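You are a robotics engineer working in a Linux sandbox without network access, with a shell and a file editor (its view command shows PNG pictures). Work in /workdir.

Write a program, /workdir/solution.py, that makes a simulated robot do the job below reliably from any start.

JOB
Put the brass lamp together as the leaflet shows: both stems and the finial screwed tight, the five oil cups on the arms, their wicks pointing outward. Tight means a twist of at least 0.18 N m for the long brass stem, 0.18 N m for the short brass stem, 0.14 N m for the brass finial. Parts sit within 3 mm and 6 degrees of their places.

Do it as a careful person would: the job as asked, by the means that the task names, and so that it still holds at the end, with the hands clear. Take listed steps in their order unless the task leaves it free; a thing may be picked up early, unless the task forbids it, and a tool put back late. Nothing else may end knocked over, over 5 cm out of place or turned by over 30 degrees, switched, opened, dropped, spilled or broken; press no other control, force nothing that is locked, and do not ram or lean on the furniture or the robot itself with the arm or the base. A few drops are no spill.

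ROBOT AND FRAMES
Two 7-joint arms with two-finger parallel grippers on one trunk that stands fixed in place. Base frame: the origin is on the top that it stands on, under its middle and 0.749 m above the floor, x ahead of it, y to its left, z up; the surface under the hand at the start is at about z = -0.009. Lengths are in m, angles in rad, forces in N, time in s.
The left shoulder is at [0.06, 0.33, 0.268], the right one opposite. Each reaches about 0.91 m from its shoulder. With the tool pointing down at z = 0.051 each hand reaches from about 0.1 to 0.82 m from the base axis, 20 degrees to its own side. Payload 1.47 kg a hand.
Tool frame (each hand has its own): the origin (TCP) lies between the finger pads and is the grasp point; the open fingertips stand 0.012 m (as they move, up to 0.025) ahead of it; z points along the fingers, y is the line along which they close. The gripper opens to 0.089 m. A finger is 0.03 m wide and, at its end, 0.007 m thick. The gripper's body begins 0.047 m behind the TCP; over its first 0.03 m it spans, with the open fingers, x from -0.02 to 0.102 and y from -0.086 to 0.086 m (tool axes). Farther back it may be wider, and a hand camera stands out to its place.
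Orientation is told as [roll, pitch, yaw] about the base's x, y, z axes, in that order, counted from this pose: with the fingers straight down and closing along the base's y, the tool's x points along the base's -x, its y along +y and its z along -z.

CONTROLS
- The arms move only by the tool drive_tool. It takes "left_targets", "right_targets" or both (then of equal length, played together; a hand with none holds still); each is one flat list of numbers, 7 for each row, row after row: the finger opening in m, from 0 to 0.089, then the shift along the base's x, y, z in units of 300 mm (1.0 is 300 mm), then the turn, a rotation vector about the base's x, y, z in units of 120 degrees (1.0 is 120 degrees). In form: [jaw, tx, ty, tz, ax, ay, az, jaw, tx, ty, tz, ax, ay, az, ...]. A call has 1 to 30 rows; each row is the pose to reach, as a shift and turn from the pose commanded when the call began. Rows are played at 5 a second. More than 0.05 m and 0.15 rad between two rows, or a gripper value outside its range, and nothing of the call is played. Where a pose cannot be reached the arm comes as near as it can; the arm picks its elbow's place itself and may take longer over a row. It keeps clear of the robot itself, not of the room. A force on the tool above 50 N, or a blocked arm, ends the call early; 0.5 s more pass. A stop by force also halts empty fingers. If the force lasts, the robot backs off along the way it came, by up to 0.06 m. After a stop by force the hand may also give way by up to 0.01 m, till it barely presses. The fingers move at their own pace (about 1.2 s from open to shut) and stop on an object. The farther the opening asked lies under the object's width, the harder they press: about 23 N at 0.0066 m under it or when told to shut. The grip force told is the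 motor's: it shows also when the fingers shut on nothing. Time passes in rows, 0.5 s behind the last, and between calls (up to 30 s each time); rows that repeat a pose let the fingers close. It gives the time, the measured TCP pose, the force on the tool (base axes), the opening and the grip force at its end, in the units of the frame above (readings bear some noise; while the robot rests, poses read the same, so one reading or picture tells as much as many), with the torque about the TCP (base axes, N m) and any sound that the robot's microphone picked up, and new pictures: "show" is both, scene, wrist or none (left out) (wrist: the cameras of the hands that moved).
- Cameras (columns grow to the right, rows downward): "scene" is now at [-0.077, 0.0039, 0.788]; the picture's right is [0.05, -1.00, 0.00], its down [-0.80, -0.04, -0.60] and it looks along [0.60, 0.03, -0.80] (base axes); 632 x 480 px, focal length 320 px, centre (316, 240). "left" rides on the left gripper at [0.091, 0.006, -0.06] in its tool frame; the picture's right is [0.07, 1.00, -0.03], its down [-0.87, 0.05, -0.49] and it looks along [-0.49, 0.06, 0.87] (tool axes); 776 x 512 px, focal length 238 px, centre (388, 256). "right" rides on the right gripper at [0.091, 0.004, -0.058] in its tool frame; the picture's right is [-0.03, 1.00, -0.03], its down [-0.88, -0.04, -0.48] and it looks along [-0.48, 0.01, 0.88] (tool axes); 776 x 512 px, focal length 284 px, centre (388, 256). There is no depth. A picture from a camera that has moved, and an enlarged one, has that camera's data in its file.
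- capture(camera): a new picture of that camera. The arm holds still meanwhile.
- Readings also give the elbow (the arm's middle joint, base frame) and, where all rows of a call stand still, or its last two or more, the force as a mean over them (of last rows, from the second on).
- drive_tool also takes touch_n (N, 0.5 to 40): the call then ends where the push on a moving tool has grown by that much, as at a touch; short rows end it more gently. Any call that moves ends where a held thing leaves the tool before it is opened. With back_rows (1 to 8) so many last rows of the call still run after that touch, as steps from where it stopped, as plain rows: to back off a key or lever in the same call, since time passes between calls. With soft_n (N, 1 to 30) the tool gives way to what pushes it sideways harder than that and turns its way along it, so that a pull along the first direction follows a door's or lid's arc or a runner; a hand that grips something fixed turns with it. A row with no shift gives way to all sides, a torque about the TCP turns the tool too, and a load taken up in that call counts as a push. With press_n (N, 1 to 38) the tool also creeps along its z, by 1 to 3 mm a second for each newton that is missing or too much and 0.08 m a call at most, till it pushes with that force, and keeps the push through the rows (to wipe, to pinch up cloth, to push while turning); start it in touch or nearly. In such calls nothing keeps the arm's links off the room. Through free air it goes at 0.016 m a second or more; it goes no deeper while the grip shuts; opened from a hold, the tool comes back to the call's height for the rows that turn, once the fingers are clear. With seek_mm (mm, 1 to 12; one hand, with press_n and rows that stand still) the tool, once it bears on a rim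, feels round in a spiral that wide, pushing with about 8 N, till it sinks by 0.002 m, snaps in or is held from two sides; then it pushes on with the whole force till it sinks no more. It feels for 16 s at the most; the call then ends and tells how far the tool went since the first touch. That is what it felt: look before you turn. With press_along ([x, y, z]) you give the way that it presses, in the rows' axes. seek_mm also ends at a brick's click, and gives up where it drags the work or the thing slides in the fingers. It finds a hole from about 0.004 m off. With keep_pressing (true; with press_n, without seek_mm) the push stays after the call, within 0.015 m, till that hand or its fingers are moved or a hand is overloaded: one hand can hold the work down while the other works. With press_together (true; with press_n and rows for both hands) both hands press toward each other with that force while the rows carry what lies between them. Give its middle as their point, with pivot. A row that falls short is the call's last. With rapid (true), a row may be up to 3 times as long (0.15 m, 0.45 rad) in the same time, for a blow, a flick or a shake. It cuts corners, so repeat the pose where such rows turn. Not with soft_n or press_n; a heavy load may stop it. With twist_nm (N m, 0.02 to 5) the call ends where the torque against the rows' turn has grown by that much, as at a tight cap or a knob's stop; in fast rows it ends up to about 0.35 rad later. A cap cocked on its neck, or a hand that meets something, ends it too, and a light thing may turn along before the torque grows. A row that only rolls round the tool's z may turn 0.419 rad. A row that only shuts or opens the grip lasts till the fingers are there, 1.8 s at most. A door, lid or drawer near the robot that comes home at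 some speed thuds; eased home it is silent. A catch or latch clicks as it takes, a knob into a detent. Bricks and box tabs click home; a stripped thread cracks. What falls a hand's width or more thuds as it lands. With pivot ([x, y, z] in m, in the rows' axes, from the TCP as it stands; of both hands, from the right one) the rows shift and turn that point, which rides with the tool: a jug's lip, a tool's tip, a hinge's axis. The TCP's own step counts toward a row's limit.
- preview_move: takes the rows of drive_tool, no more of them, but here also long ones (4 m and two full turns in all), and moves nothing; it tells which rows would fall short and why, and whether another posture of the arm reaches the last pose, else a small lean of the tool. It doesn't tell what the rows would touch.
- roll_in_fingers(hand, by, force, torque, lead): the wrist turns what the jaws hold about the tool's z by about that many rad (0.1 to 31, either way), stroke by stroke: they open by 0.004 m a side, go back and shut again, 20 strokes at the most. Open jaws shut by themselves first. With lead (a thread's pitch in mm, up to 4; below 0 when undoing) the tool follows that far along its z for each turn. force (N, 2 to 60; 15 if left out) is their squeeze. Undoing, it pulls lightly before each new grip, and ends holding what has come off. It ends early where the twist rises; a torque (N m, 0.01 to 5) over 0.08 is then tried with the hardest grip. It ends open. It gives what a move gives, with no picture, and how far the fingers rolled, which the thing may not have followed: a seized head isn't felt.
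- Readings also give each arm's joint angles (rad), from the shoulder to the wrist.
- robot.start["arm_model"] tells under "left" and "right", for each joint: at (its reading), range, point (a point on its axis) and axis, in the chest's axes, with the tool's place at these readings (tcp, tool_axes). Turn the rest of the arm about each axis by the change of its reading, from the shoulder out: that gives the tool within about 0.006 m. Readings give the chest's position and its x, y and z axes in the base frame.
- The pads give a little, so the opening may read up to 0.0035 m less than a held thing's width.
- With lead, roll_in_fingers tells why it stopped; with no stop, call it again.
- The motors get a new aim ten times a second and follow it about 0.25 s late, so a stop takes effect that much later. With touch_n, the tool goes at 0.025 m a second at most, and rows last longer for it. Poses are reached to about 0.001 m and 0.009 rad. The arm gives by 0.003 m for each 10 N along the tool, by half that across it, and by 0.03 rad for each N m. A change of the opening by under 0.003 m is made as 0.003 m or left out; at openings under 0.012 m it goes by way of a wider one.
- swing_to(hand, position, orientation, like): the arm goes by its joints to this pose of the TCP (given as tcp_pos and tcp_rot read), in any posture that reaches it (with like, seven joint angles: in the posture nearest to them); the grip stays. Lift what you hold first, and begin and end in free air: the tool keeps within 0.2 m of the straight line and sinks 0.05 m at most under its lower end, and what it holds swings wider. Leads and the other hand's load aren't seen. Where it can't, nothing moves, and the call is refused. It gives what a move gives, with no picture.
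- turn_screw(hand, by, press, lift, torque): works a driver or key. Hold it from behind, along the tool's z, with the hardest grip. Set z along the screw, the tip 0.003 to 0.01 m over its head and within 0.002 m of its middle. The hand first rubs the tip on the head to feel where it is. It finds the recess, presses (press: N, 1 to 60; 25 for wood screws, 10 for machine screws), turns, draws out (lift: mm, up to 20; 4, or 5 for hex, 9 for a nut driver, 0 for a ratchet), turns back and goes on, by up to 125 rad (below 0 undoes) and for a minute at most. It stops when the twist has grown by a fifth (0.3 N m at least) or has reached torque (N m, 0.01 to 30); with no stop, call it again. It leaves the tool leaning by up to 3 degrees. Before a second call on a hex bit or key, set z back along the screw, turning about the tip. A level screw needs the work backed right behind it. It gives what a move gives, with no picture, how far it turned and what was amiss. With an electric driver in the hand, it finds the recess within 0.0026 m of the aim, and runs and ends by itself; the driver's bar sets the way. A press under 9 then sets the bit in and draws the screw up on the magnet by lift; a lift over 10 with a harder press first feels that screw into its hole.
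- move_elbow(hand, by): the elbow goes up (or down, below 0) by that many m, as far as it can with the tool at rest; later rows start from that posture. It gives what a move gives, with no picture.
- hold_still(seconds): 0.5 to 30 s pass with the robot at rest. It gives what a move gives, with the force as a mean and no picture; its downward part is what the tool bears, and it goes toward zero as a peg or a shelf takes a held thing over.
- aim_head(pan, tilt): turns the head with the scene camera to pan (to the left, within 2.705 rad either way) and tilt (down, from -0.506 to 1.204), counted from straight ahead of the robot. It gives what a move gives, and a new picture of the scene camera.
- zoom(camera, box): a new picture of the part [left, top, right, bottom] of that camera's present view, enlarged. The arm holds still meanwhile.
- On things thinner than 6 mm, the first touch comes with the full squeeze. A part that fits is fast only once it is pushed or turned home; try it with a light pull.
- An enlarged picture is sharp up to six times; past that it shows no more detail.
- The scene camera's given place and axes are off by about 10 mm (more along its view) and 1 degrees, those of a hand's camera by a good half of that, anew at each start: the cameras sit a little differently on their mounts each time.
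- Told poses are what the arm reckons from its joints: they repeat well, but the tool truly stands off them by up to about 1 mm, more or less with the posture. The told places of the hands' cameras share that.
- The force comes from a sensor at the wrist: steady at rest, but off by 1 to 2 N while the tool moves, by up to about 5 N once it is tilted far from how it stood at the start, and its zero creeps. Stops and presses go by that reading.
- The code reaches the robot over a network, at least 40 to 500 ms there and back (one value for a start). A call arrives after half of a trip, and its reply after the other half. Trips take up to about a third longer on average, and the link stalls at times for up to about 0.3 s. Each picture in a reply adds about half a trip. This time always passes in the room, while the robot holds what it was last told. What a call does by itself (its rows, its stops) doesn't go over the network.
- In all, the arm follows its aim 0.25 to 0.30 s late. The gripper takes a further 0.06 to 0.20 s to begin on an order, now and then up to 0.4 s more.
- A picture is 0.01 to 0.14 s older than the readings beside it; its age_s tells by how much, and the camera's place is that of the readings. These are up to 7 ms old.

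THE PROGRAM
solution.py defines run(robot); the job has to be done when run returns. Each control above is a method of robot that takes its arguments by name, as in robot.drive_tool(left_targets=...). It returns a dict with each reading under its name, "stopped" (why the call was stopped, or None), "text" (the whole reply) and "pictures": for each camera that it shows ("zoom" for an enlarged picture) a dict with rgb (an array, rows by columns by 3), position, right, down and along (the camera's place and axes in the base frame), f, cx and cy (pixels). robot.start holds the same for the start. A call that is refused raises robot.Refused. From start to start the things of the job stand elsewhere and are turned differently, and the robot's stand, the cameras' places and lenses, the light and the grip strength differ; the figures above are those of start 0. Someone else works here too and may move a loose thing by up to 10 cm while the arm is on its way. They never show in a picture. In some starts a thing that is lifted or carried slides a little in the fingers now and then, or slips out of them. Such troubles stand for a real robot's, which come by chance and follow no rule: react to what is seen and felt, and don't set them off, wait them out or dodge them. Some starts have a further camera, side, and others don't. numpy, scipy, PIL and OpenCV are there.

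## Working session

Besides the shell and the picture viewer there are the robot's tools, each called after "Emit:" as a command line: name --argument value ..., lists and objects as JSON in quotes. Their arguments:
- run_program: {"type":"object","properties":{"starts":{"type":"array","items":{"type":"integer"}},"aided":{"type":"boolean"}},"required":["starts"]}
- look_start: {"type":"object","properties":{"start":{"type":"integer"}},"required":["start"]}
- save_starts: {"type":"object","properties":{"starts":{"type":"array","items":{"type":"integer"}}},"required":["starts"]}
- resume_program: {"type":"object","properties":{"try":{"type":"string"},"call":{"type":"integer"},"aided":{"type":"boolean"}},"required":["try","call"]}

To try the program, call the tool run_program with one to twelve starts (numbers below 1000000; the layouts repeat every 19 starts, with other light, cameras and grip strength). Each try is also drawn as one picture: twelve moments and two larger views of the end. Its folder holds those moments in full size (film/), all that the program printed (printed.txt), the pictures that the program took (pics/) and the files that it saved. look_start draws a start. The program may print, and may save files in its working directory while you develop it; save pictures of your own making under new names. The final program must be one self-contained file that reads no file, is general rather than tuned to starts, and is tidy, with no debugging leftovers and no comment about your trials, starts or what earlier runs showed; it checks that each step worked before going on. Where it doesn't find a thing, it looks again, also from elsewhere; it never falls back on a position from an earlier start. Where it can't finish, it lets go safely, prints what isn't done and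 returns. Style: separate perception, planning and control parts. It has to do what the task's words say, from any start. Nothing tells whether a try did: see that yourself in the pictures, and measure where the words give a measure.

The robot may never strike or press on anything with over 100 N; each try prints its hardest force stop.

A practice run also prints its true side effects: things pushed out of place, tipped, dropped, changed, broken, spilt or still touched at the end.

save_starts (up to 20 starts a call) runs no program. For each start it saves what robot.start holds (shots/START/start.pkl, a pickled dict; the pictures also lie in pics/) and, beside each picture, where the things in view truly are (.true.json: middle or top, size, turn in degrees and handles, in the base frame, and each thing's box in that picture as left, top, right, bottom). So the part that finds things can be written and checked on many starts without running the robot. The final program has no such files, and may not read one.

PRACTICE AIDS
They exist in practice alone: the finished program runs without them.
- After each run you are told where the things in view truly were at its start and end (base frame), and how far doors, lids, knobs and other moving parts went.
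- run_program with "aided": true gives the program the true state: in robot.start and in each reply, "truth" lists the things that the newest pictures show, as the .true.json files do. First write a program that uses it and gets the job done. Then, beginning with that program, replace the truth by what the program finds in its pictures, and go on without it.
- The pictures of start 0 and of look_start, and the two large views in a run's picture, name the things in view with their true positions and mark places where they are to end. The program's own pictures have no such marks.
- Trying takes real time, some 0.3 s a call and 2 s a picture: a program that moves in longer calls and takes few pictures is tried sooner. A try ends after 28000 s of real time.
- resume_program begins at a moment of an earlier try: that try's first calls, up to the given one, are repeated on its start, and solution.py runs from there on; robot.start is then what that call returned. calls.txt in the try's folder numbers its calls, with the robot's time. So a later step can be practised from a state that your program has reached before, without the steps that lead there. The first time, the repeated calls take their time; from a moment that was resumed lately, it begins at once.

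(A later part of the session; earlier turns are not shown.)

```bash
cd /workdir && cat src/20_fit.py src/30_world.py
```

```text
# ======================================================================================
# Perception
# ======================================================================================


BRIGHT, YELLOW, RED = range(3)


class Lens:
    """What is learnt of a hand camera: how it sits off its told place, and the table's colour in it."""

    def __init__(self):
        self.mount, self.wood = Pose(), np.zeros(3, np.float32)


class View:
    """A picture of a hand camera. The blockers are the robot's hands as they stood."""

    def __init__(self, picture, lens, blockers):
        self.rgb, self.f = picture["rgb"], picture["f"]
        self.middle = np.array([picture["cx"], picture["cy"]]) - 0.5
        self.size = np.array(self.rgb.shape[1::-1])
        axes = np.stack([picture["right"], picture["down"], picture["along"]], 1)
        self.told = Pose(turn(turn_vector(axes)), picture["position"])
        self.lens, self.blockers = lens, blockers

    @property
    def camera(self):
        return self.told @ self.lens.mount

    @cached_property
    def levels(self):
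        """Brightness, yellowness and redness as logarithms, at full size and halved repeatedly."""
        image, levels = cv2.GaussianBlur(self.rgb.astype(np.float32), (0, 0), 0.7), []
        for _ in range(4):
            red, green, blue = cv2.split(np.log(image + 12))
            levels.append(cv2.merge([np.log(image.mean(2) + 25), green - blue, red - green]))
            image = cv2.pyrDown(image)
        return levels

    def pixels(self, points, camera=None):
        local = (camera or self.camera).into(points)
        return self.middle + self.f * local[..., :2] / np.maximum(local[..., 2:], MM)

    def holds(self, pixels, border=2):
        return ((pixels >= border) & (pixels < self.size - 1 - border)).all(-1)

    def sample(self, pixels, step=1.0):
        """The three channels at a grid of pixels that lie about one step apart."""
        level = int(np.clip(np.log2(step) + 0.4, 0, 3))
        grid = (pixels / 2 ** level).clip(-1e4, 1e4).astype(np.float32)
        return cv2.remap(self.levels[level], grid, None, cv2.INTER_LINEAR, borderMode=cv2.BORDER_REPLICATE)

    def pixel_size(self, point):
        return self.camera.into(point)[2] / self.f

    def sees(self, points, others=(), camera=None):
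        """Which points are in the picture, with no hand and none of the other bodies before them."""
        camera = camera or self.camera
        seen = self.holds(self.pixels(points, camera))
        for body in [*self.blockers, *others]:
            margin = 2 * MM if body in self.blockers else 0.3 * MM
            seen[seen] = ~body.shape.hides(body.local(points[seen]), body.local(camera.p), margin)
        return seen


def behind(points, eye):
    return points + 0.2 * unit(points - eye)


class Edges:
    """The edges that a picture shows across a body's expected outline, up to a reach from it.
    At a long reach only the rim between the brass and its ground counts."""

    STEPS = 9

    def __init__(self, body, view, camera, others, reach):
        self.body, self.view = body, view
        self.grain = max(view.pixel_size(body.centre), 0.12 * MM)
        spacing = max(1.5 * self.grain, body.radius / 40, reach / 3)
        eye = body.local(camera.p)
        rows = body.shape.outline(eye, spacing)
        coarse = reach > 6.5 * MM and body.name in SHAPES
        if coarse:
            rows = rows[~body.shape.hides(behind(rows[:, :3] + MM * rows[:, 3:6], eye), eye, 0)]
        rows = rows[view.sees(body.point(rows[:, :3]), others, camera)]
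        self.local, self.count = rows[:, :3], len(rows)
        if not self.count:
            return
        points = body.point(self.local)
        self.start = view.pixels(points, camera)
        along = np.cross(rows[:, 3:6] @ body.pose.R.T, unit(points - camera.p))
        along = unit(view.pixels(points + 0.1 * MM * along, camera) - self.start)
        self.across = along[:, ::-1] * [-1, 1]
        self.pixel = view.pixel_size(body.centre)
        self.step = max(0.8 * self.grain, reach / self.STEPS) / self.pixel
        offsets = np.arange(-self.STEPS - 2, self.STEPS + 3) * self.step
        line = self.start[:, None] + offsets[:, None] * self.across[:, None]
        left, middle, right = (view.sample(line + side * self.step * along[:, None], self.step)
                               for side in (-1.5, 0, 1.5))
        mean = (left + middle + right) / 3
        slope, drift = mean[:, 2:] - mean[:, :-2], (right - left)[:, 1:-1] / 1.5
        slope[..., YELLOW] *= 1 - 0.7 * rows[:, 6:] * np.sign(slope[..., YELLOW])
        if coarse:
            slope, drift = slope * (0, 0.5, 0), drift * (0, 0.5, 0)
        height = norm(slope)
        low, peak, high = height[:, :-2], height[:, 1:-1], height[:, 2:]
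        clear = np.maximum(peak - 1.2 * norm(drift)[:, 1:-1] - 0.01, 0) * (peak > low) * (peak >= high)
        self.strength = clear ** 2 / (clear ** 2 + 0.1 ** 2)
        between = (high - low) / np.maximum(2 * (2 * peak - low - high), 1e-6)
        self.offsets = offsets[2:-2] + between.clip(-0.5, 0.5) * self.step

    def misfit(self, camera, blur):
        """For each outline point: its place, the way across its edge, how far the picture's edge
        lies that way, and how sure that is."""
        points = self.body.point(self.local)
        moved = ((self.view.pixels(points, camera) - self.start) * self.across).sum(1)
        apart = self.offsets - moved[:, None]
        weights = self.strength * np.exp(-0.5 * (apart / max(blur, 0.8 * self.grain) * self.pixel) ** 2)
        apart = (weights ** 2 * apart).sum(1) / ((weights ** 2).sum(1) + 1e-12)
        local = camera.into(points)
        slope = np.column_stack([self.across, -(self.across * local[:, :2]).sum(1) / local[:, 2]])
        apart *= local[:, 2] / self.view.f / norm(slope)
        return points, unit(slope) @ camera.R.T, apart, weights.max(1)


FREE = (10 * MM, 10 * MM, 10 * MM, 0.3, 0.3, 0.3)
RESTING = (10 * MM, 10 * MM, 4 * MM, 0.2, 0.2, 0.3)
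UPRIGHT = (10 * MM, 10 * MM, 10 * MM, 0.002, 0.002, 0.2)
SLIDING = (10 * MM, 10 * MM, 0.05 * MM, 1e-4, 1e-4, 0.2)
NEARLY_FIXED = (0.5 * MM, 0.5 * MM, 0.05 * MM, 1e-4, 1e-4, 0.002)


class Fit:
    """Moves bodies till their outlines lie on the edges in some views.

    Each body comes with the doubt in its pose: three shifts and three turns about the base's axes.
    Each view may shift a little, since an arm knows its place only so well. With calibrate, the
    cameras' mounts and the size of the brass parts are fitted too."""

    VIEW_DOUBT, MOUNT_DOUBT, SCALE_DOUBT = 0.5 * MM, (6 * MM,) * 3 + (0.012,) * 3, 0.05

    def __init__(self, doubts, views, others=(), calibrate=False):
        self.bodies, self.views, self.others = list(doubts), views, list(others)
        self.first = [(body.pose, body.centre, body.scale) for body in self.bodies]
        self.first_mounts, self.calibrate = {view.lens: view.lens.mount for view in views}, calibrate
        shared = np.r_[self.SCALE_DOUBT, self.MOUNT_DOUBT * 2] * (1 if calibrate else 1e-4)
        self.prior = np.concatenate([shared, *doubts.values(), [self.VIEW_DOUBT] * 3 * len(views)]) ** -2.0
        self.x = np.zeros(len(self.prior))

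    def _mount_slots(self, lens):
        return 1 + 6 * list(self.first_mounts).index(lens) + np.arange(6)

    def _body_slots(self, body):
        return 13 + 6 * self.bodies.index(body) + np.arange(6)

    def _view_slots(self, view):
        return 13 + 6 * len(self.bodies) + 3 * self.views.index(view) + np.arange(3)

    def _camera(self, view):
        return view.camera.shifted(self.x[self._view_slots(view)])

    def _apply(self):
        for lens, mount in self.first_mounts.items() if self.calibrate else ():
            change = self.x[self._mount_slots(lens)]
            lens.mount = mount @ Pose(turn(change[3:]), change[:3])
        for body, (pose, centre, scale) in zip(self.bodies, self.first):
            change = self.x[self._body_slots(body)]
            R = turn(change[3:])
            R = turn_onto(pose.z, R @ pose.z) if body.shape.round else R
            body.pose = pose.turned(R, centre).shifted(change[:3])
            body.scale = scale * (1 + self.x[0] * (body.name in SHAPES))

    def _find_edges(self, reach):
        found = []
        for body, view in itertools.product(self.bodies, self.views):
            camera = self._camera(view)
            if not view.holds(view.pixels(body.centre), -body.radius / abs(view.pixel_size(body.centre))):
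                continue
            others = [other for other in self.bodies + self.others if other is not body and
                      segment_distance(other.centre, body.centre, camera.p) < body.radius + other.radius]
            found.append(Edges(body, view, camera, others, reach))
        return [edges for edges in found if edges.count > 8]

    def _improve(self, blur):
        matrix, vector = np.diag(self.prior), -self.prior * self.x
        for edges in self.edges:
            body, camera = edges.body, self._camera(edges.view)
            points, way, apart, weight = edges.misfit(camera, blur)
            rows = np.column_stack([
                (way * (points - body.pose.p)).sum(1) * (body.name in SHAPES),
                -way @ camera.R, -np.cross(points - camera.p, way) @ camera.R,
                way, np.cross(points - body.centre, way), -way])
            slots = np.r_[0, self._mount_slots(edges.view.lens), self._body_slots(body),
                          self._view_slots(edges.view)]
            weighted = rows.T * weight / (edges.grain ** 2 + blur ** 2)
            matrix[np.ix_(slots, slots)] += weighted @ rows
            vector[slots] += weighted @ apart
        self.x += np.linalg.solve(matrix, vector)
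        self._apply()

    def run(self, *reaches):
        """Fits in rounds, each looking for edges within its reach (in millimetres)."""
        for reach in np.multiply(reaches, MM):
            self.edges = self._find_edges(reach)
            for share in (0.5, 0.45, 0.4, 0.33, 0.27, 0.2, 0.2):
                self._improve(share * reach)
        for body in self.bodies:
            body.support = self.support(body)
        return self

    def support(self, body, view=None):
        """The share of the body's visible outline that lies on an edge, in one view or in all."""
        weights = [edges.misfit(self._camera(edges.view), 0.5 * MM)[3] for edges in self.edges
                   if edges.body is body and view in (None, edges.view)]
        return float(sum(w.sum() for w in weights) / (sum(map(len, weights)) + 5))


class World:
    """What is known of the table: its height, the things on it and the size of the parts."""

    FAR = 60 * MM

    def __init__(self):
        self.table, self.scale = 0.0, 0.97
        self.fixtures, self.loose, self.lamp = [Body("unseen", UNSEEN, Pose())], [], []

    @property
    def bodies(self):
        return self.fixtures + self.loose + self.lamp

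    def room(self, points, radii=0.0, ignore=()):
        """The least distance of balls round the points from the table and the things, up to FAR."""
        radii = np.broadcast_to(radii, points.shape[:-1]).ravel()
        points = points.reshape(-1, 3)
        room = min(self.FAR, (points[:, 2] - radii).min() - self.table)
        low, high = points.min(0), points.max(0)
        for body in self.bodies:
            centre, reach = body.centre, body.radius + max(room, 0) + radii.max()
            if body not in ignore and norm(centre.clip(low, high) - centre) < reach:
                near = norm(points - centre) < reach
                room = (body.distance(points[near]) - radii[near]).min(initial=room)
        return room

    def floor(self, point):
        """The height of the table or tray under a point."""
        line = level(point) + np.outer(self.table + np.arange(25) * MM, UP)
        solid = np.any([body.distance(line) < 0.5 * MM for body in self.fixtures if body.name == "tray"], 0)
        return np.max(line[:, 2], where=solid, initial=self.table)
```

```bash
cd /workdir && cat src/32_find.py && cat tmp/r1.py
```

```text
class Map:
    """A grid of points on a level plane: rows go along x, columns along y."""

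    def __init__(self, centre, half, cell):
        self.centre, self.cell, self.middle = np.array(centre), cell, np.ceil(np.divide(half, cell))
        self.points = self.place(np.moveaxis(np.indices((2 * self.middle + 1).astype(int)), 0, -1))

    def place(self, cells):
        return self.centre + (cells - self.middle) @ np.eye(2, 3) * self.cell

    def colours(self, view, others=()):
        """The view's channels at the points, less those of the bare table; NaN where unseen."""
        colours = view.sample(view.pixels(self.points), self.cell / abs(view.pixel_size(self.centre)))
        colours[~view.sees(self.points.reshape(-1, 3), others).reshape(colours.shape[:2])] = np.nan
        return colours - view.lens.wood


def table_map(views, height):
    """The table from above: in each cell the median of what the views show there."""
    grid = Map((0.5, 0, height), (0.36, 0.66), 3 * MM)
    layers = np.array([grid.colours(view) for view in views])
    for lens in {view.lens for view in views}:
        own = [view.lens is lens for view in views]
        colours = layers[own][:, np.abs(grid.points[:, 0, 0] - 0.53) < 0.17].reshape(-1, 3)
        bare = np.median(colours[colours[:, RED] < np.nanpercentile(colours[:, RED], 25) + 0.15], 0)
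        lens.wood, layers[own] = lens.wood + bare, layers[own] - bare
    layers[0, np.isnan(layers).all(0)] = 0
    return grid, np.nanmedian(layers, 0).astype(np.float32)


def thick_spots(mask, least):
    """Middles and radii of the largest discs that fit into a mask, one beside the other."""
    depth = cv2.distanceTransform(np.pad(mask, 1).astype(np.uint8), cv2.DIST_L2, 5)[1:-1, 1:-1].copy()
    while (radius := depth.max()) >= least:
        row, column = np.unravel_index(depth.argmax(), depth.shape)
        yield np.array([row, column]), radius
        cv2.circle(depth, (int(column), int(row)), int(1.5 * radius + least), 0, -1)


def calibrate_roughly(world, views):
    """The two big discs of brass, the foot and the dish, give the cameras' mounts, the table's
    height and the size of the parts."""
    grid, colours = table_map(views, world.table + 5 * MM)
    brass = ndimage.binary_fill_holes(colours[..., YELLOW] > 0.15)
    spots = [grid.place(cell) for cell, _ in thick_spots(brass, 30 * MM / grid.cell)][:2]
    if len(spots) < 2:
        raise Setback("the foot and the dish are not both in sight")
    trials, told = [], {view.lens: view.lens.mount for view in views}
    for order in (spots, spots[::-1]):
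        discs = [Body(name, SHAPES[name], Pose(p=level(spot) + height * UP), world.scale)
                 for name, spot, height in zip(("foot", "dish"), order, (0, 4 * MM))]
        Fit(dict.fromkeys(discs, UPRIGHT), views, calibrate=True).run(24, 16, 10, 6, 3)
        trials.append((sum(disc.support for disc in discs), discs[0], {lens: lens.mount for lens in told}))
        for lens, mount in told.items():
            lens.mount = mount
    _, foot, mounts = max(trials, key=lambda trial: trial[0])
    for lens, mount in mounts.items():
        lens.mount = mount
    world.table, world.scale = foot.pose.p[2], foot.scale


def stencil(body, grid, eye):
    """Weights for the cells of a map: 1 where the eye would see the body's brass, and below 0 on
    its wick and on a band of ground round it, such that they add up to nothing."""
    tops = np.full((2, *grid.points.shape[:2]), -1.0)
    for top, brass in zip(tops, (True, False)):
        points = body.point(body.shape.skin(0.8 * grid.cell, brass))
        flat = eye[:2] + (points - eye)[:, :2] * ((eye[2] - grid.centre[2]) / (eye[2] - points[:, 2:]))
        cells = ((flat - grid.centre[:2]) / grid.cell + grid.middle + 0.5).clip(0, 2 * grid.middle).astype(int)
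        np.maximum.at(top.ravel(), cells[:, 0] * top.shape[1] + cells[:, 1], points[:, 2])
    whole, brass = tops.max(0) > -1, tops[0] > tops[1]
    ground = (cv2.dilate(whole.astype(np.uint8), np.ones((7, 7))) - whole) + 3.0 * (whole & ~brass)
    return (brass - ground * brass.sum() / max(ground.sum(), 1)).astype(np.float32)


def yellowness(grid, view):
    return np.nan_to_num(grid.colours(view)[..., YELLOW], nan=0.1).clip(-0.25, 0.5)


BRASS_CONTRAST, CELL = 0.12, 1.5 * MM


def brass_gain(body, view):
    """How much brass of a view the body explains, less the ground that it covers wrongly."""
    grid = Map(body.centre, [1.5 * body.radius + 6 * MM] * 2, CELL)
    weights = stencil(body, grid, view.camera.p)
    return float((weights * yellowness(grid, view)).sum() - BRASS_CONTRAST * (weights > 0).sum())


@lru_cache(None)
def lies(name):
    """The ways that a part can lie, in groups of one tilt."""
    tilts = {"foot": (0,), "dish": (0, 180), "collar": (0, 90), "wheel": (0, 180), "finial": (0, 97),
             "cup": (0, 27, 51, 70, 92, 180)}.get(name, (0, 90))
    spins = {"wheel": circle(45)[:9], "cup": circle(14)}.get(name, [0])
    return [[turn_z(yaw) @ turn_y(np.radians(tilt)) @ turn_z(spin) for spin in spins
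             for yaw in circle(1 if tilt % 180 == 0 else 16 if name == "cup" else 40)] for tilt in tilts]


def guesses(world, view, spot, names):
    """Parts, each in its best place for each way to lie, that would look like the brass at a spot."""
    found = []
    for name in names:
        body = Body(name, SHAPES[name], Pose(), world.scale)
        grid = Map(spot, [1.2 * body.radius + 6 * MM] * 2, CELL)
        picture = yellowness(Map(spot, (2 * grid.middle - 0.5) * CELL, CELL), view)
        ray, floor = (view.camera.p - spot) / (view.camera.p - spot)[2], world.floor(spot)
        for group in lies(name):
            matches = []
            for R in group:
                body.pose = Pose(R)
                height = floor + body.centre[2] - body.lowest
                body.pose = Pose(R, spot + (height - spot[2]) * ray - body.centre)
                weights = stencil(body, grid, view.camera.p)
                gains = cv2.matchTemplate(picture, weights, cv2.TM_CCORR) - BRASS_CONTRAST * (weights > 0).sum()
                gains *= weights[::-1, ::-1] > 0
                best = np.unravel_index(gains.argmax(), gains.shape)
                matches.append((gains[best], body.at(body.pose.shifted(grid.place(best) - spot))))
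            kept = []
            for gain, match in sorted(matches, key=lambda pair: -pair[0])[:40]:
                if len(kept) < 4 and all(norm(turn_between(match.pose, other.pose)) > 0.9 for _, other in kept):
                    kept.append((gain, match))
            found += kept
    found.sort(key=lambda pair: -pair[0])
    return [body for gain, body in found[:12] if gain > max(0.7 * found[0][0], 15)]


def best_views(views, point, count):
    """The views that show a point largest and most from above."""
    seeing = [view for view in views if view.sees(point + 15 * MM * revolve(1, 0, circle(5))).all()]
    return sorted(seeing, key=lambda view: view.pixel_size(point) / unit(view.camera.p - point)[2] ** 3)[:count]


def recognise(world, views, view, spot, names):
    """The part that best explains the brass at a spot, or None."""
    views, scores = best_views(views, spot, 4) or [view], {}
    for body in guesses(world, view, spot, names):
        Fit({body: RESTING}, views, world.bodies).run(6, 4, 2)
        scores[body] = body.support ** 2 * np.mean([brass_gain(body, view) for view in views])
    best = max(scores, key=scores.get, default=None)
    if DEBUG: print('   ',spot.round(3),[(b.name,round(np.degrees(b.pose.tilt)),round(b.support,2),round(scores[b])) for b in sorted(scores,key=scores.get)[::-1][:4]])
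    return best if best and best.support > 0.3 and scores[best] > 3 else None


def brass_spots(world, view, others):
    """Points where a view shows brass that none of the other bodies accounts for."""
    eye = view.camera.p
    grid = Map((*eye[:2], world.table + 18 * MM), [0.85 * (eye[2] - world.table)] * 2, 2 * MM)
    brass = cv2.morphologyEx(np.uint8(grid.colours(view)[..., YELLOW] > 0.24), cv2.MORPH_CLOSE, np.ones((3, 3)))
    brass[brass > 0] = view.sees(grid.points[brass > 0], others)
    return [(grid.place(cell), radius * grid.cell) for cell, radius in thick_spots(brass, 6.5 * MM / grid.cell)]


def find_parts(world, views, names, wanted=lambda spot: True):
    """Adds to the world the parts of these names that the views show and that it doesn't know."""
    def covered(view, spot):
        ray = spot + np.linspace(-30 * MM, 80 * MM, 45)[:, None] * unit(view.camera.p - spot)
        return any(body.distance(ray).min() < 4 * MM for body in world.loose + world.lamp)

    tall = [body for body in world.fixtures if body.name == "leaflet"]
    spots = [(min(radius, 12 * MM) * unit(view.camera.p - spot)[2] ** 6, view, spot) for view in views
             for spot, radius in brass_spots(world, view, tall) if wanted(spot) and best_views([view], spot, 1)]
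    misses = []
    for _, view, spot in sorted(spots, key=lambda entry: -entry[0]):
        if not covered(view, spot) and sum(norm(spot - miss) < 25 * MM for miss in misses) < 2:
            body = recognise(world, views, view, spot, names)
            if body:
                world.loose.append(body)
            else:
                misses.append(spot)


def best_rectangle(grid, picture, size, band, yaws):
    """The pose of the rectangle that stands out most in a map's picture against a band round it."""
    window, best = Map((0, 0, 0), [norm(size) / 2 + band] * 2, grid.cell), (-np.inf, None)
    for yaw in yaws:
        over = (np.abs(window.points @ turn_z(yaw))[..., :2] - np.divide(size, 2)).max(-1)
        inside, outside = over < 0, (over > 0) & (over < band)
        scores = cv2.filter2D(picture, -1, inside / inside.sum() - outside / outside.sum(),
                              borderType=cv2.BORDER_CONSTANT)
        cell = np.unravel_index(scores.argmax(), scores.shape)
        if scores[cell] > best[0]:
            best = scores[cell], Pose(turn_z(yaw), grid.place(cell))
    return best


def find_trays(world, views):
    grid, colours = table_map(views, world.table + 12 * MM)
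    redness, trays = (colours[..., RED] - 0.1).clip(0, 0.2), []
    for _ in range(2):
        score, pose = best_rectangle(grid, redness, np.array([0.239, 0.28]) * world.scale, 15 * MM, circle(90)[:45])
        if score < 0.04:
            break
        tray = Body("tray", TRAY, pose.shifted(-12 * MM * UP), world.scale)
        Fit({tray: SLIDING}, views).run(10, 5, 3)
        redness[tray.distance(grid.points) < 12 * MM] = 0
        fittings = [Body("fitting", shape, tray.pose @ Pose(turn_z(yaw)), world.scale)
                    for shape in (RACK, PEGS) for yaw in (0, np.pi)]
        for fitting in fittings:
            Fit({fitting: NEARLY_FIXED}, views).run(3)
        fitting = max(fittings, key=lambda body: body.support)
        if DEBUG: print('fit',[round(f.support,2) for f in fittings],round(score,2),round(tray.support,2))
        trays.append(Body("tray", Shape(TRAY, fitting.shape), fitting.pose, world.scale))
    return trays


def find_leaflet(world, views):
    """The leaflet, found by its lower edge: the line where the table gives way to white paper."""
    grid, colours = table_map(views, world.table)
    pale = (-colours[..., YELLOW] - colours[..., RED]).clip(0, 0.3)
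    window, best = Map((0, 0, 0), (0.25, 0.25), grid.cell), (0.02, None)
    for yaw in np.radians(np.arange(-40, 41, 2)):
        ahead, aside = np.moveaxis(window.points @ turn_z(yaw), -1, 0)[:2]
        inside = (np.abs(aside) < 0.21) & (ahead < 0) & (ahead > -0.025)
        outside = (np.abs(aside) < 0.24) & (np.abs(ahead) < 0.025) & ~inside
        scores = cv2.filter2D(pale, -1, inside / inside.sum() - outside / outside.sum())
        cell = np.unravel_index(scores.argmax(), scores.shape)
        if scores[cell] > best[0]:
            best = scores[cell], Pose(turn_z(yaw), grid.place(cell))
    if best[1] is None:
        return []
    sheet = Body("leaflet", LEAFLET, best[1])
    Fit({sheet: SLIDING}, views).run(14, 8, 4)
    if DEBUG: print('leaflet',best[0],sheet.support)
    return [Body("leaflet", LEAFLET_STAND, sheet.pose)]
DEBUG=0
exec(open('/workdir/dev.py').read())
DEBUG=len(sys.argv)>1
for n in map(int,sys.argv[1:]) if DEBUG else SURVEYS:
    V,T,w=rough(n); t=time.time()
    w.fixtures=find_trays(w,V)+find_leaflet(w,V); t1=time.time()-t
    fx=[]
    for b in w.fixtures:
        c=b.pose.out([-.0965,0,0]) if b.name=='leaflet' else b.pose.p; q=min(tt(T,b.name),key=lambda q:norm(q['centre'][:2]-c[:2]))
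        fx.append('%s %.0fmm %.0fdeg %d'%(q['name'][4:8],norm(q['centre'][:2]-c[:2])*1e3,np.degrees(wrap(heading(b.pose.R[:,0])-np.radians(q['yaw']-90*(b.name=='leaflet')))),len(b.shape.solids)))
    find_parts(w,V,list(SHAPES)); t2=time.time()-t
    Fit({b:UPRIGHT if b.name=='foot' else FREE for b in w.loose},V,w.fixtures,calibrate=True).run(4,2.5,1.5,1.5)
    print(n,'%.0f %.0f %.0fs'%(t1,t2,time.time()-t),fx,len(w.loose)); print('  ',compare(w.loose,T))
```

```bash
cd /workdir && cat src/40_plan.py src/50_control.py && cat dev.py build.sh
```

```text
# ======================================================================================
# Planning
# ======================================================================================


class Arm:
    """The kinematics of one arm."""

    LEAST_ELBOW_BEND = 0.62
    THICKNESS = np.array([70] * 4 + [75] + [60] * 5 + [70, 60, 50]) * MM

    def __init__(self, start, name):
        model = start["arm_model"][name]
        chest = Pose(np.transpose(start["chest axes"]), start["chest position"])
        self.zero, self.limits = np.array(model["at"]), np.array(model["range"]) + [0.04, -0.04]
        self.limits[3, 0] = self.LEAST_ELBOW_BEND
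        self.points, self.axes = chest.out(model["point"]), unit(model["axis"] @ chest.R.T)
        self.tool = chest @ Pose(np.transpose(model["tool_axes"]), model["tcp"])
        self.crosses = np.array([np.cross(np.eye(3), axis) for axis in self.axes])
        self.shoulder = self.points[0]

    def forward(self, joints):
        """The tool's pose, and a point on each joint's axis and that axis."""
        angles = (joints - self.zero)[:, None, None]
        turns = np.eye(3) + np.sin(angles) * self.crosses + (1 - np.cos(angles)) * self.crosses @ self.crosses
        R, shift, points, axes = np.eye(3), np.zeros(3), np.empty((7, 3)), np.empty((7, 3))
        for i in range(7):
            points[i], axes[i] = R @ self.points[i] + shift, R @ self.axes[i]
            R = R @ turns[i]
            shift = points[i] - R @ self.points[i]
        return Pose(R, shift) @ self.tool, points, axes

    def track(self, pose, joints, ease=0.0):
        """The joint angles that the least motion to the pose ends in, or None if out of reach.
        With ease, the upper arm and the forearm untwist on the way."""
        for _ in range(25):
            tool, points, axes = self.forward(joints)
            error = np.concatenate([pose.p - tool.p, 0.3 * turn_between(tool, pose)])
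            if norm(error) < 0.5 * MM:
                within = (joints > self.limits[:, 0]) & (joints < self.limits[:, 1])
                return joints if within.all() else None
            jacobian = np.vstack([np.cross(axes, tool.p - points).T, 0.3 * axes.T])
            wish = -ease * joints * [0, 0, 1, 0, 0.3, 0, 0]
            step = wish + jacobian.T @ np.linalg.solve(jacobian @ jacobian.T + 1e-4 * np.eye(6),
                                                       error - jacobian @ wish)
            joints = joints + step * min(1, 0.3 / np.abs(step).max())
        return None

    def posture(self, pose):
        """Joint angles with the elbow up that reach the pose, or None."""
        bearing = heading(pose.p - 0.2 * pose.z - self.shoulder)
        yaw = heading(turn_onto(pose.z, -UP) @ pose.R[:, 0])
        joints = np.array([bearing * self.axes[0, 2], 0.4, 0, 1.5, 0, 1.1, 0])
        tool, _, axes = self.forward(joints)
        joints[6] = wrap(yaw - heading(tool.R[:, 0])) * axes[6, 2]
        return self.track(pose, joints, ease=0.2)

    def strain(self, joints):
        """Grows from 0 as joints near their limits."""
        spare = np.abs(joints[:, None] - self.limits).min(1)
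        return float((np.maximum(1 - spare / [0.6, 0.6, 0.6, 0.3, 0.6, 0.5, 1.0], 0) ** 2).sum())

    def spine(self, joints):
        """The middles of balls, with the radii THICKNESS, that cover the links."""
        tool, points, _ = self.forward(joints)
        return np.vstack([np.linspace(points[1], points[2], 4), points[3],
                          np.linspace(points[2], points[4], 7)[1:], tool.out([(0, 0, -0.25), (0, 0, -0.19)])])


def hand_points(gap, spacing):
    return hand_skin(round(float(gap), 3), spacing)


def moving_points(hand):
    """Points on a hand and its load, in the tool frame."""
    points = hand_points(max(hand.gap, hand.jaw), 6 * MM)
    return np.vstack([points, hand.load.skin(6 * MM)]) if hand.load else points


def arm_room(world, hand, postures):
    """The least distance of the arm's links from the things, and of the arm from the other one."""
    def balls(arm, joints):
        tool = arm.forward(joints)[0]
        return np.vstack([arm.spine(joints), tool.out([(0, 0, -0.1), (0, 0, -0.02), (0.09, 0, -0.08)])])

    radii = np.r_[Arm.THICKNESS, 80 * MM, 60 * MM, 30 * MM]
    own = np.array([balls(hand.arm, joints) for joints in postures])
    other = balls(hand.other.arm, hand.other.joints)
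    apart = norm(own[:, :, None] - other) - radii[:, None] - radii
    return min(apart.min() - 15 * MM, world.room(own[:, :len(Arm.THICKNESS)], Arm.THICKNESS))


def straight(start, goal, stride=45 * MM, sweep=0.14):
    """Poses along a straight line, at most a stride and a sweep apart, the start left out."""
    shift, spin = goal.p - start.p, turn_between(start, goal)
    count = int(max(norm(shift) / stride, norm(spin) / sweep)) + 1
    return [Pose(turn(spin * share) @ start.R, start.p + shift * share)
            for share in np.arange(1, count + 1) / count]


def postures_along(arm, joints, poses):
    postures = []
    for pose in poses:
        joints = arm.track(pose, joints)
        if joints is None:
            return None
        postures.append(joints)
    return postures


def detours(start, goal, home):
    """Ways from start to goal, shortest first: the points between which the tool also turns."""
    ways = []
    for height, pull, by_home in itertools.product((0, 0.1, 0.16, 0.22, 0.28, 0.34, 0.4),
                                                   (0, 0.08), (False, True)):
        ends = [end + pull * unit(level(home - end)) for end in (start, goal)]
        points = [ends[0], level(home) + UP * min(start[2], goal[2]), ends[1]] if by_home else ends
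        ways.append(np.maximum(points, [-np.inf, -np.inf, height]))
    ways = {way.tobytes(): way for way in ways}.values()
    return sorted(ways, key=lambda way: norm(np.diff([start, *way, goal], axis=0)).sum())


def plan_route(world, hand, goal, onward=()):
    """Poses that lead the hand and its load to the goal, clear of all that is known, and leave
    the arm able to go on through the onward poses. None if there is no such way."""
    last = hand.arm.posture(goal)
    if last is None:
        return None
    start, points = hand.pose, moving_points(hand)
    start_room, goal_room = (world.room(pose.out(points)) for pose in (start, goal))
    if goal_room < 0:
        return None
    least_arm_room = min(5 * MM, arm_room(world, hand, [hand.joints]) - 5 * MM)
    axes = [hand.arm.forward(joints)[0] for joints in np.linspace(hand.joints, last, 9)]
    sweep = sum(norm(turn_between(a, b)) for a, b in itertools.pairwise(axes))
    for way in detours(start.p, goal.p, hand.home.p):
        marks = np.r_[0, np.cumsum(norm(np.diff(way, axis=0)) + 1e-9)]
        shares = np.linspace(0, 1, int(max(marks[-1] / (42 * MM), sweep / 0.125)) + 2)
        corners = [Pose(hand.arm.forward(hand.joints + share * (last - hand.joints))[0].R,
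                        [np.interp(share * marks[-1], marks, column) for column in way.T]) for share in shares]
        corners[0].R, corners[-1].R = start.R, goal.R
        legs = [(a, b) for a, b in itertools.pairwise([start, *corners, goal])
                if norm(b.p - a.p) + norm(turn_between(a, b)) > 1e-6]
        poses = [pose for leg in legs for pose in straight(*leg)] or [goal]
        checks = [pose for leg in legs for pose in straight(*leg, 15 * MM)]
        if all(world.room(pose.out(points)) > min(20 * MM, start_room - 2 * MM + 0.1 * norm(pose.p - start.p),
                                                  goal_room - 2 * MM + 0.1 * norm(pose.p - goal.p))
               for pose in checks):
            postures = postures_along(hand.arm, hand.joints, [*poses, *onward])
            if postures and arm_room(world, hand, postures) > least_arm_room:
                return poses
    return None


def tool_axes(yaw, lean=0.0):
    """Fingers down and the camera toward the yaw; with a lean, the fingers swing toward it too."""
    return turn_z(yaw + np.pi) @ turn_y(lean) @ FINGERS_DOWN


def aim(hand, eye, target, yaw):
    """The tool pose that has the camera at the eye, looking at the target."""
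    R = tool_axes(yaw, angle_between(hand.camera.z, UP))
    R = turn_onto(R @ hand.camera.z, np.subtract(target, eye)) @ R
    return Pose(R, eye - R @ hand.camera.p)


def survey_poses(hand, lift=0.0):
    """Poses that show the hand's half of the table from above, with the camera turned and leaning
    in many ways so that its mount can be told from the pictures."""
    stations = [((0.60, 0.36, 0.34), (0.46, 0.33), 0.0), ((0.56, 0.43, 0.26), (0.58, 0.33), 1.3),
                ((0.65, 0.23, 0.25), (0.65, 0.20), 0.0), ((0.62, 0.06, 0.27), (0.54, 0.12), -0.9),
                ((0.48, 0.07, 0.29), (0.48, 0.06), -1.6), ((0.46, 0.27, 0.28), (0.42, 0.33), -1.2)]
    mirror = np.array([1, hand.side, 1])
    return [aim(hand, eye * mirror + lift * UP, (*target, 0) * mirror, yaw * hand.side)
            for eye, target, yaw in stations]
# ======================================================================================
# Control
# ======================================================================================


class Link:
    """The robot and its newest readings."""

    def __init__(self, robot):
        self.robot, self.readings = robot, dict(robot.start)

    def call(self, control, **arguments):
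        try:
            reply = getattr(self.robot, control)(**arguments)
        except self.robot.Refused as refusal:
            raise Setback(f"{control} was refused: {refusal}") from refusal
        self.readings.update(reply)
        return reply


class Hand:
    """One arm with its gripper and its camera. The load is a body in the tool frame."""

    WIDEST = 0.088

    def __init__(self, link, name):
        self.link, self.name, self.lens = link, name, Lens()
        self.arm = Arm(link.readings, name)
        self.side = np.sign(self.arm.shoulder[1])
        self.home = Pose(tool_axes(0), (0.46, 0.36 * self.side, 0.32))
        self.jaw, self.load, self.other = min(self.gap, self.WIDEST), None, None
        picture = link.readings["pictures"].get(name) or link.call("capture", camera=name)["pictures"][name]
        self.wide = View(picture, self.lens, [])
        self.told_camera = self.pose.inverse() @ self.wide.told

    def _reading(self, key):
        return np.array(self.link.readings[f"{self.name}_{key}"], float)

    @property
    def pose(self):
        roll, pitch, yaw = self._reading("tcp_rot")
        return Pose(turn_z(yaw) @ turn_y(pitch) @ turn([roll, 0, 0]) @ FINGERS_DOWN, self._reading("tcp_pos"))

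    @property
    def joints(self):
        return self._reading("joint angles")

    @property
    def force(self):
        return self._reading("force")

    @property
    def torque(self):
        return self._reading("wrist_torque")

    @property
    def gap(self):
        return float(self._reading("finger_gap"))

    @property
    def camera(self):
        """The camera's pose in the tool frame."""
        return self.told_camera @ self.lens.mount

    def follow(self, poses, **options):
        """Drives through the poses, one a row. Tells why the robot stopped short, or None.
        The arm's aim goes in steps of a millimetre, so whole steps are asked of it."""
        for first in range(0, len(poses), 30):
            start, rows = self.pose, []
            for pose in poses[first:first + 30]:
                shift, spin = (pose.p - start.p).round(3), turn_between(start, pose)
                rows += [self.jaw, *shift / 0.3, *spin * (norm(spin) > 0.008) / np.radians(120)]
            reply = self.link.call("drive_tool", **{f"{self.name}_targets": list(map(float, rows))}, **options)
            if reply["stopped"]:
                return reply["stopped"]
        return None

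    def move(self, goal, stride=45 * MM, **options):
        return self.follow(straight(self.pose, goal, stride), **options)

    def untwist(self, world):
        """The elbow wanders as the tool is driven about; in free air, this brings it back up."""
        posture = self.arm.posture(self.pose)
        if posture is None or np.abs(posture - self.joints).max() < 0.3:
            return
        postures, points = np.linspace(self.joints, posture, 7), moving_points(self)
        room = min(world.room(self.arm.forward(joints)[0].out(points)) for joints in postures)
        if room > 15 * MM and arm_room(world, self, postures) > 5 * MM:
            with contextlib.suppress(Setback):
                self.link.call("swing_to", hand=self.name, position=self.pose.p.tolist(),
                               orientation=self._reading("tcp_rot").tolist(), like=posture.tolist())

    def travel(self, world, goal, onward=()):
        """Goes to the goal through free air. False, and no move, if there is no way."""
        self.untwist(world)
        route = plan_route(world, self, goal, onward)
        if route is None:
            return False
        stopped = self.follow(route)
        if stopped or norm(self.pose.p - goal.p) > 10 * MM:
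            raise Setback(f"the {self.name} hand did not get there: {stopped}")
        return True

    def look(self, target=None, radius=None):
        """A new view: the whole picture, or the ball of that radius round the target, enlarged."""
        if target is None:
            picture = self.link.call("capture", camera=self.name)["pictures"][self.name]
        else:
            ball = target + radius * unit(list(itertools.product((-1, 0, 1), repeat=3)))
            pixels = self.wide.pixels(ball, self.pose @ self.camera)
            box = np.r_[pixels.min(0).clip(0, self.wide.size - 41), pixels.max(0).clip(40, self.wide.size - 1)]
            picture = self.link.call("zoom", camera=self.name, box=box.round().tolist())["pictures"]["zoom"]
        blockers = [Body("hand", jaw_shape(round(hand.gap, 3)), hand.pose) for hand in (self, self.other)]
        return View(picture, self.lens, [*blockers, Body("hand", WRIST, self.other.pose)])
import glob,sys,pickle,time
sys.path.insert(0,'/workdir')
from tools_truth import *
for _f in sorted(glob.glob('/workdir/src/*.py')): exec(compile(open(_f).read(),_f,'exec'))
np.set_printoptions(precision=4,suppress=True,linewidth=200)
def overlay(view,bodies,crop=None,size=400,camera=None,pad=1.15):
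    """crop round the first body, outline points drawn"""
    camera=camera or view.camera
    if crop is False: M=np.array([[1.,0,0],[0,1,0]]); wh=tuple(view.size)
    else:
        P,rad=crop or (bodies[0].centre,bodies[0].radius*pad)
        c=view.pixels(P); k=size/2/(rad/view.pixel_size(P)); M=np.array([[k,0,size/2-k*c[0]],[0,k,size/2-k*c[1]]]); wh=(size,size)
    im=cv2.warpAffine(view.rgb,M,wh,flags=cv2.INTER_CUBIC)
    for b in bodies:
        r=b.shape.outline(b.local(camera.p),max(view.pixel_size(b.centre)/M[0,0]*4,.3*MM)); P=b.point(r[:,:3]); ok=view.sees(P,[o for o in bodies if o is not b],camera)
        for (u,v),s in zip(view.pixels(P[ok],camera)@M[:,:2].T+M[:,2],r[ok,6]):
            if 0<=u<wh[0]-1 and 0<=v<wh[1]-1: im[int(v+.5),int(u+.5)]=(0,255,255) if s else (0,255,0)
    return im
def rectify(view,origin,ex,ey,xr,yr,k=3,grid=10,camera=None,gain=1):
    """picture on a plane; xr, yr in mm; k px per mm; y runs up"""
    X,Y=np.meshgrid(np.arange(xr[0],xr[1],1/k),np.arange(yr[1],yr[0],-1/k))
    P=origin+X[...,None]*MM*ex+Y[...,None]*MM*ey
    im=cv2.remap(view.rgb,view.pixels(P,camera).astype(np.float32),None,cv2.INTER_CUBIC)
    if gain!=1: im=(255*(im/255.)**(1/gain)).astype(np.uint8)
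    for x in range(-(-xr[0]//grid)*grid,xr[1],grid):
        u=int(round((x-xr[0])*k)); im[::4,u]=(0,255,255); 
        if x%(2*grid)==0: cv2.putText(im,str(x),(u+1,10),0,.35,(255,0,255),1)
    for y in range(-(-yr[0]//grid)*grid+grid,yr[1],grid):
        v=int(round((yr[1]-y)*k)); im[v,::4]=(0,255,255); 
        if y%(2*grid)==0: cv2.putText(im,str(y),(1,v-1),0,.35,(255,0,255),1)
    return im
SURVEYS={int(d.split('start')[1].split('/')[0]):d for d in sorted(glob.glob('/workdir/runs/01[46]_start*/data.pkl'))}
def survey(n):
    S=pickle.load(open(SURVEYS[n],'rb')); L={h:Lens() for h in HANDS}; views=[]; T=[]
    for s in S:
        a,b=Pose(s['pose'][1],s['pose'][0]),Pose(s['other'][1],s['other'][0])
        views.append(View(s['cam'],L[s['h']],[Body('hand',jaw_shape(.088),a),Body('hand',jaw_shape(.088),b),Body('hand',WRIST,b)]))
        for t in s['truth']:
            if not any(o['name']==t['name'] and norm(np.subtract(o['centre'],t['centre']))<.004 for o in T): T.append(t)
    return views,T

def tt(T,name): return [t for t in T if name in t['name']]
def rough(n):
    V,T=survey(n); w=World(); w.table,w.scale,M=pickle.load(open('/workdir/tmp/rough.pkl','rb'))[n]
    for v,(R,p,wood) in zip(V,M): v.lens.mount,v.lens.wood=Pose(R,p),wood
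    return V,T,w
KEY={'foot':'foot','dish':'dish','collar':'collar','wheel':'wheel','cup':'oil cup','long stem':'long','short stem':'short','finial':'finial'}
def tcentre(b): return b.point([5.3*MM,0,15*MM]) if b.name=='cup' else b.centre
def compare(bodies,T):
    out=[]
    for b in bodies:
        c=tt(T,KEY[b.name])
        if not c: out.append(b.name+' ?'); continue
        t=min(c,key=lambda t:norm(t['centre']-b.centre)); e=(tcentre(b)-t['centre'])*1e3
        if b.name=='wheel': e=min([(b.point(turn_z(a)@b.shape.centre)-t['centre'])*1e3 for a in circle(5)],key=norm)
        dt=np.degrees(b.pose.tilt)-t['tilt']
        out.append('%s %.1f/%.0f'%(b.name[:3],norm(e),dt)+(' !!%s'%e.round(1) if norm(e)>2.5 or abs(dt)>4 else ''))
    return ' '.join(out)
#!/bin/bash
# usage: build.sh [extra files]
cd /workdir; python - "$@" <<'P'
import glob,sys
open('solution.py','w').write('\n\n\n'.join(open(f).read().strip('\n') for f in sorted(glob.glob('src/*.py'))+sys.argv[1:])+'\n')
P
python -c "compile(open('solution.py').read(),'s','exec')"; wc -l solution.py
```

```bash
cd /workdir && cat tools_truth.py last.py; cat exp/s1.py; ls runs exp tmp
```

```text
import json,glob,pickle
def truth(s):
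    out=[]
    for f in sorted(glob.glob(f'/workdir/shots/{s}/pics/*.true.json')):
        for t in json.load(open(f))['things']:
            if not any(o['name']==t['name'] and o['centre']==t['centre'] for o in out): out.append(t)
    return out
def start(s): return pickle.load(open(f'/workdir/shots/{s}/start.pkl','rb'))
import numpy as np, cv2
from PIL import Image
def sheet(ims,cols,size=None,name='/workdir/tmp/v.png',labels=None):
    size=size or ims[0].shape[1::-1]
    if isinstance(size,int): size=(size,size)
    out=np.zeros((size[1]*-(-len(ims)//cols),size[0]*cols,3),np.uint8)
    for i,im in enumerate(ims):
        if im.ndim==2: im=np.dstack([im]*3)
        k=min(size[0]/im.shape[1],size[1]/im.shape[0]); im=cv2.resize(np.ascontiguousarray(im).astype(np.uint8),(min(size[0],round(im.shape[1]*k)),min(size[1],round(im.shape[0]*k))),interpolation=cv2.INTER_AREA if k<1 else cv2.INTER_CUBIC)
        if labels: cv2.putText(im,str(labels[i]),(3,14),0,0.45,(0,0,0),3); cv2.putText(im,str(labels[i]),(3,14),0,0.45,(255,255,255),1)
        y,x=i//cols*size[1],i%cols*size[0]; out[y:y+im.shape[0],x:x+im.shape[1]]=im
    Image.fromarray(out).save(name)
import sys,glob
from tools_truth import *
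d=sorted(glob.glob('runs/*'))[-1]; n=int(sys.argv[1])
F=[f for f in sorted(glob.glob(d+'/pics/*.png')) if 'scene' not in f and 'side' not in f][-n:]
sheet([np.array(Image.open(f).convert('RGB')) for f in F],3,(500,330),labels=[f.split('/')[-1] for f in F])
import pickle,time
np.set_printoptions(precision=2,suppress=True,linewidth=200)
def run(robot):
    link=Link(robot); mounts={h:Pose() for h in HANDS}
    L,R=hands=[Hand(link,h,mounts) for h in HANDS]; L.other,R.other=R,L
    world=World(); shots=[]
    for h in (R,L):
        h.move(Pose(h.pose.R,np.maximum(h.pose.p,[-9,-9,.32])))
    for h in (R,L):
        if not h.travel(world,h.home): print('no way home',h.name)
    for h in (R,L):
        for g in survey_poses(h)+[h.home]:
            if not h.travel(world,g): print('no route',h.name,g.p); continue
            if g is not h.home:
                r=link.call('capture',camera=h.name)
                shots.append(dict(h=h.name,cam=r['pictures'][h.name],pose=(h.pose.p,h.pose.R),other=(h.other.pose.p,h.other.pose.R),gap=h.gap,truth=r.get('truth'),err=h.pose.p-g.p,q=h.joints))
    pickle.dump(shots,open('data.pkl','wb'))
exp:
base.py
e1.py
e2.py
e3.py
e4.py
e5.py
e6.py
e7.py
s1.py
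s2.py

runs:
002_start1
003_start0
003_start2
003_start3
006_start1
007_start1
008_start1
009_start1
010_start1
011_start1
012_start1
013_start1
014_start0
015_start0
016_start13
016_start21
016_start22
016_start26
016_start27
016_start29
016_start30
016_start31
016_start35

tmp:
a.py
az.txt
ba.py
cal1.pkl
col.py
h1.py
h2.py
leaf.py
m1.py
m2.py
m3.py
m4.py
m5.py
prof.py
r1.py
reach.py
rough.pkl
scene_a.png
scene_b.png
v.png
w.png
```

View /workdir/start0/pics/000_scene.png

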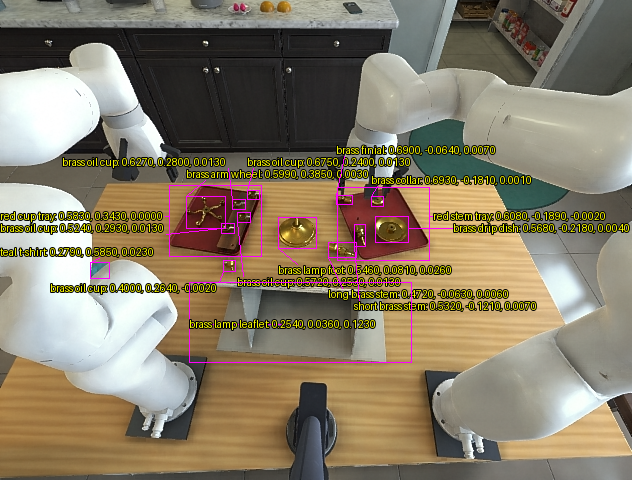

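```bash
cd /workdir && python -m cProfile -s cumtime tmp/r1.py 27 2>&1 | head -75
```

```text
fit [0.06, 0.19, 0.53, 0.05] 0.13 0.44
fit [0.14, 0.02, 0.0, 0.01] 0.11 0.28
leaflet 0.26664305 0.712297439994553
    [0.497 0.102 0.011] [('foot', 0, 0.52, 304)]
    [ 0.473 -0.026  0.011] [('long stem', 90, 0.53, 69), ('dish', 6, 0.08, 2), ('dish', 171, 0.08, 1), ('foot', 7, 0.04, 0)]
    [ 0.531 -0.266  0.011] [('dish', 0, 0.72, 718), ('dish', 180, 0.6, 476), ('foot', 0, 0.31, 125)]
    [ 0.533 -0.004  0.011] [('dish', 12, 0.08, 1), ('dish', 173, 0.05, 0), ('foot', 10, 0.05, 0)]
    [0.531 0.    0.011] [('dish', 16, 0.09, 1), ('dish', 170, 0.07, 0), ('foot', 11, 0.05, 0)]
    [ 0.387 -0.06   0.011] [('finial', 100, 0.55, 50), ('short stem', 98, 0.23, 7), ('long stem', 84, 0.13, 2)]
    [ 0.668 -0.214  0.011] [('collar', 1, 0.59, 82)]
    [0.628 0.37  0.011] [('cup', 4, 0.49, 33), ('cup', 18, 0.36, 12), ('cup', 11, 0.32, 8), ('long stem', 8, 0.25, 5)]
    [0.542 0.386 0.011] [('cup', 1, 0.54, 42), ('cup', 2, 0.53, 40), ('cup', 2, 0.53, 40), ('cup', 32, 0.38, 17)]
    [0.446 0.358 0.011] [('cup', 5, 0.49, 34), ('cup', 6, 0.48, 33), ('cup', 17, 0.4, 18), ('cup', 22, 0.4, 18)]
    [ 0.515 -0.026  0.011] [('dish', 12, 0.1, 2), ('dish', 170, 0.08, 1), ('foot', 10, 0.04, 0)]
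    [ 0.513 -0.02   0.011] [('dish', 9, 0.08, 1), ('foot', 11, 0.05, 0), ('dish', 167, 0.06, 0)]
    [0.524 0.338 0.011] [('cup', 4, 0.49, 31), ('cup', 7, 0.46, 27), ('cup', 10, 0.45, 23), ('cup', 31, 0.33, 11)]
    [0.44  0.458 0.011] [('wheel', 0, 0.54, 139), ('wheel', 179, 0.43, 74)]
    [0.34  0.39  0.011] [('cup', 3, 0.42, 24), ('cup', 9, 0.35, 14), ('cup', 109, 0.33, 12), ('cup', 31, 0.33, 10)]
27 6 56 59s ['stem 0mm 0deg 8', 'cup  67mm 0deg 6', 's la 3mm 0deg 4'] 11
   foo 1.2/0 lon 1.6/1 dis 0.3/0 fin 1.9/0 col 0.9/1 cup 0.4/6 !![ 0.2  0.2 -0.2] cup 0.4/1 cup 0.6/6 !![-0.2  0.5  0.2] cup 1.1/4 !![-0.3 -0.3  1. ] whe 0.4/0 cup 1.2/7 !![ 0.5 -0.9 -0.6]
         9820413 function calls (9804221 primitive calls) in 59.655 seconds

   Ordered by: cumulative time

   ncalls  tottime  percall  cumtime  percall filename:lineno(function)
    385/1    0.004    0.000   59.665   59.665 {built-in method builtins.exec}
        1    0.001    0.001   59.665   59.665 r1.py:1(<module>)
        1    0.001    0.001   50.262   50.262 32_find.py:154(find_parts)
       15    0.005    0.000   47.672    3.178 32_find.py:134(recognise)
       15    0.537    0.036   30.315    2.021 32_find.py:100(guesses)
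     2014    0.388    0.000   30.292    0.015 20_fit.py:57(sees)
     9096    0.136    0.000   29.892    0.003 10_shapes.py:208(hides)
      435    0.107    0.000   26.718    0.061 32_find.py:11(colours)
      399    0.004    0.000   20.691    0.052 32_find.py:76(yellowness)
   505050   18.834    0.000   18.834    0.000 {method 'reduce' of 'numpy.ufunc' objects}
    41990    3.121    0.000   15.510    0.000 10_shapes.py:162(hides)
       84    0.010    0.000   12.171    0.145 20_fit.py:202(run)
    12985    2.940    0.000   12.016    0.001 10_shapes.py:126(hides)
    16635   10.825    0.001   10.825    0.001 {matchTemplate}
      279    0.011    0.000    8.768    0.031 32_find.py:83(brass_gain)
      237    0.037    0.000    8.429    0.036 20_fit.py:174(_find_edges)
     1296    0.405    0.000    7.946    0.006 20_fit.py:77(__init__)
   111647    0.058    0.000    6.280    0.000 {method 'max' of 'numpy.ndarray' objects}
   111647    0.032    0.000    6.223    0.000 _methods.py:41(_amax)
   101087    0.056    0.000    5.937    0.000 {method 'min' of 'numpy.ndarray' objects}
   101087    0.030    0.000    5.881    0.000 _methods.py:45(_amin)
    16914    3.265    0.000    5.617    0.000 32_find.py:62(stencil)
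        2    0.057    0.029    4.263    2.132 32_find.py:18(table_map)
   175865    0.091    0.000    4.260    0.000 {method 'sum' of 'numpy.ndarray' objects}
   175865    0.051    0.000    4.169    0.000 _methods.py:49(_sum)
    37084    1.912    0.000    3.688    0.000 10_shapes.py:9(segment_distance)
     1659    0.433    0.000    3.657    0.002 20_fit.py:185(_improve)
        1    0.001    0.001    3.531    3.531 32_find.py:187(find_trays)
    99754    0.105    0.000    3.165    0.000 00_head.py:30(norm)
    99754    0.646    0.000    3.047    0.000 _linalg.py:2623(norm)
     1296    0.055    0.000    2.583    0.002 10_shapes.py:213(outline)
       12    0.004    0.000    2.413    0.201 32_find.py:145(brass_spots)
        1    0.015    0.015    2.410    2.410 32_find.py:207(find_leaflet)
   166347    2.218    0.000    2.244    0.000 00_head.py:102(into)
   133789    0.325    0.000    1.626    0.000 10_shapes.py:304(point)
     9130    0.478    0.000    1.542    0.000 20_fit.py:113(misfit)
    32591    0.307    0.000    1.373    0.000 00_head.py:34(unit)
   198171    0.107    0.000    1.351    0.000 {method 'clip' of 'numpy.ndarray' objects}
    28548    0.413    0.000    1.315    0.000 numeric.py:1556(cross)
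   136852    1.297    0.000    1.311    0.000 00_head.py:99(out)
   214219    1.279    0.000    1.279    0.000 _methods.py:98(_clip)
     1343    0.212    0.000    1.209    0.001 10_shapes.py:81(outline)
       55    0.003    0.000    1.186    0.022 __init__.py:1(<module>)
    86221    0.222    0.000    0.820    0.000 numeric.py:1482(moveaxis)
     4218    0.067    0.000    0.800    0.000 20_fit.py:48(sample)
    15670    0.450    0.000    0.686    0.000 20_fit.py:41(pixels)
    33744    0.659    0.000    0.685    0.000 numeric.py:910(outer)
      131    0.598    0.005    0.598    0.005 {filter2D}
     5044    0.169    0.000    0.555    0.000 20_fit.py:99(<genexpr>)
    24440    0.218    0.000    0.552    0.000 10_shapes.py:26(revolve)
```

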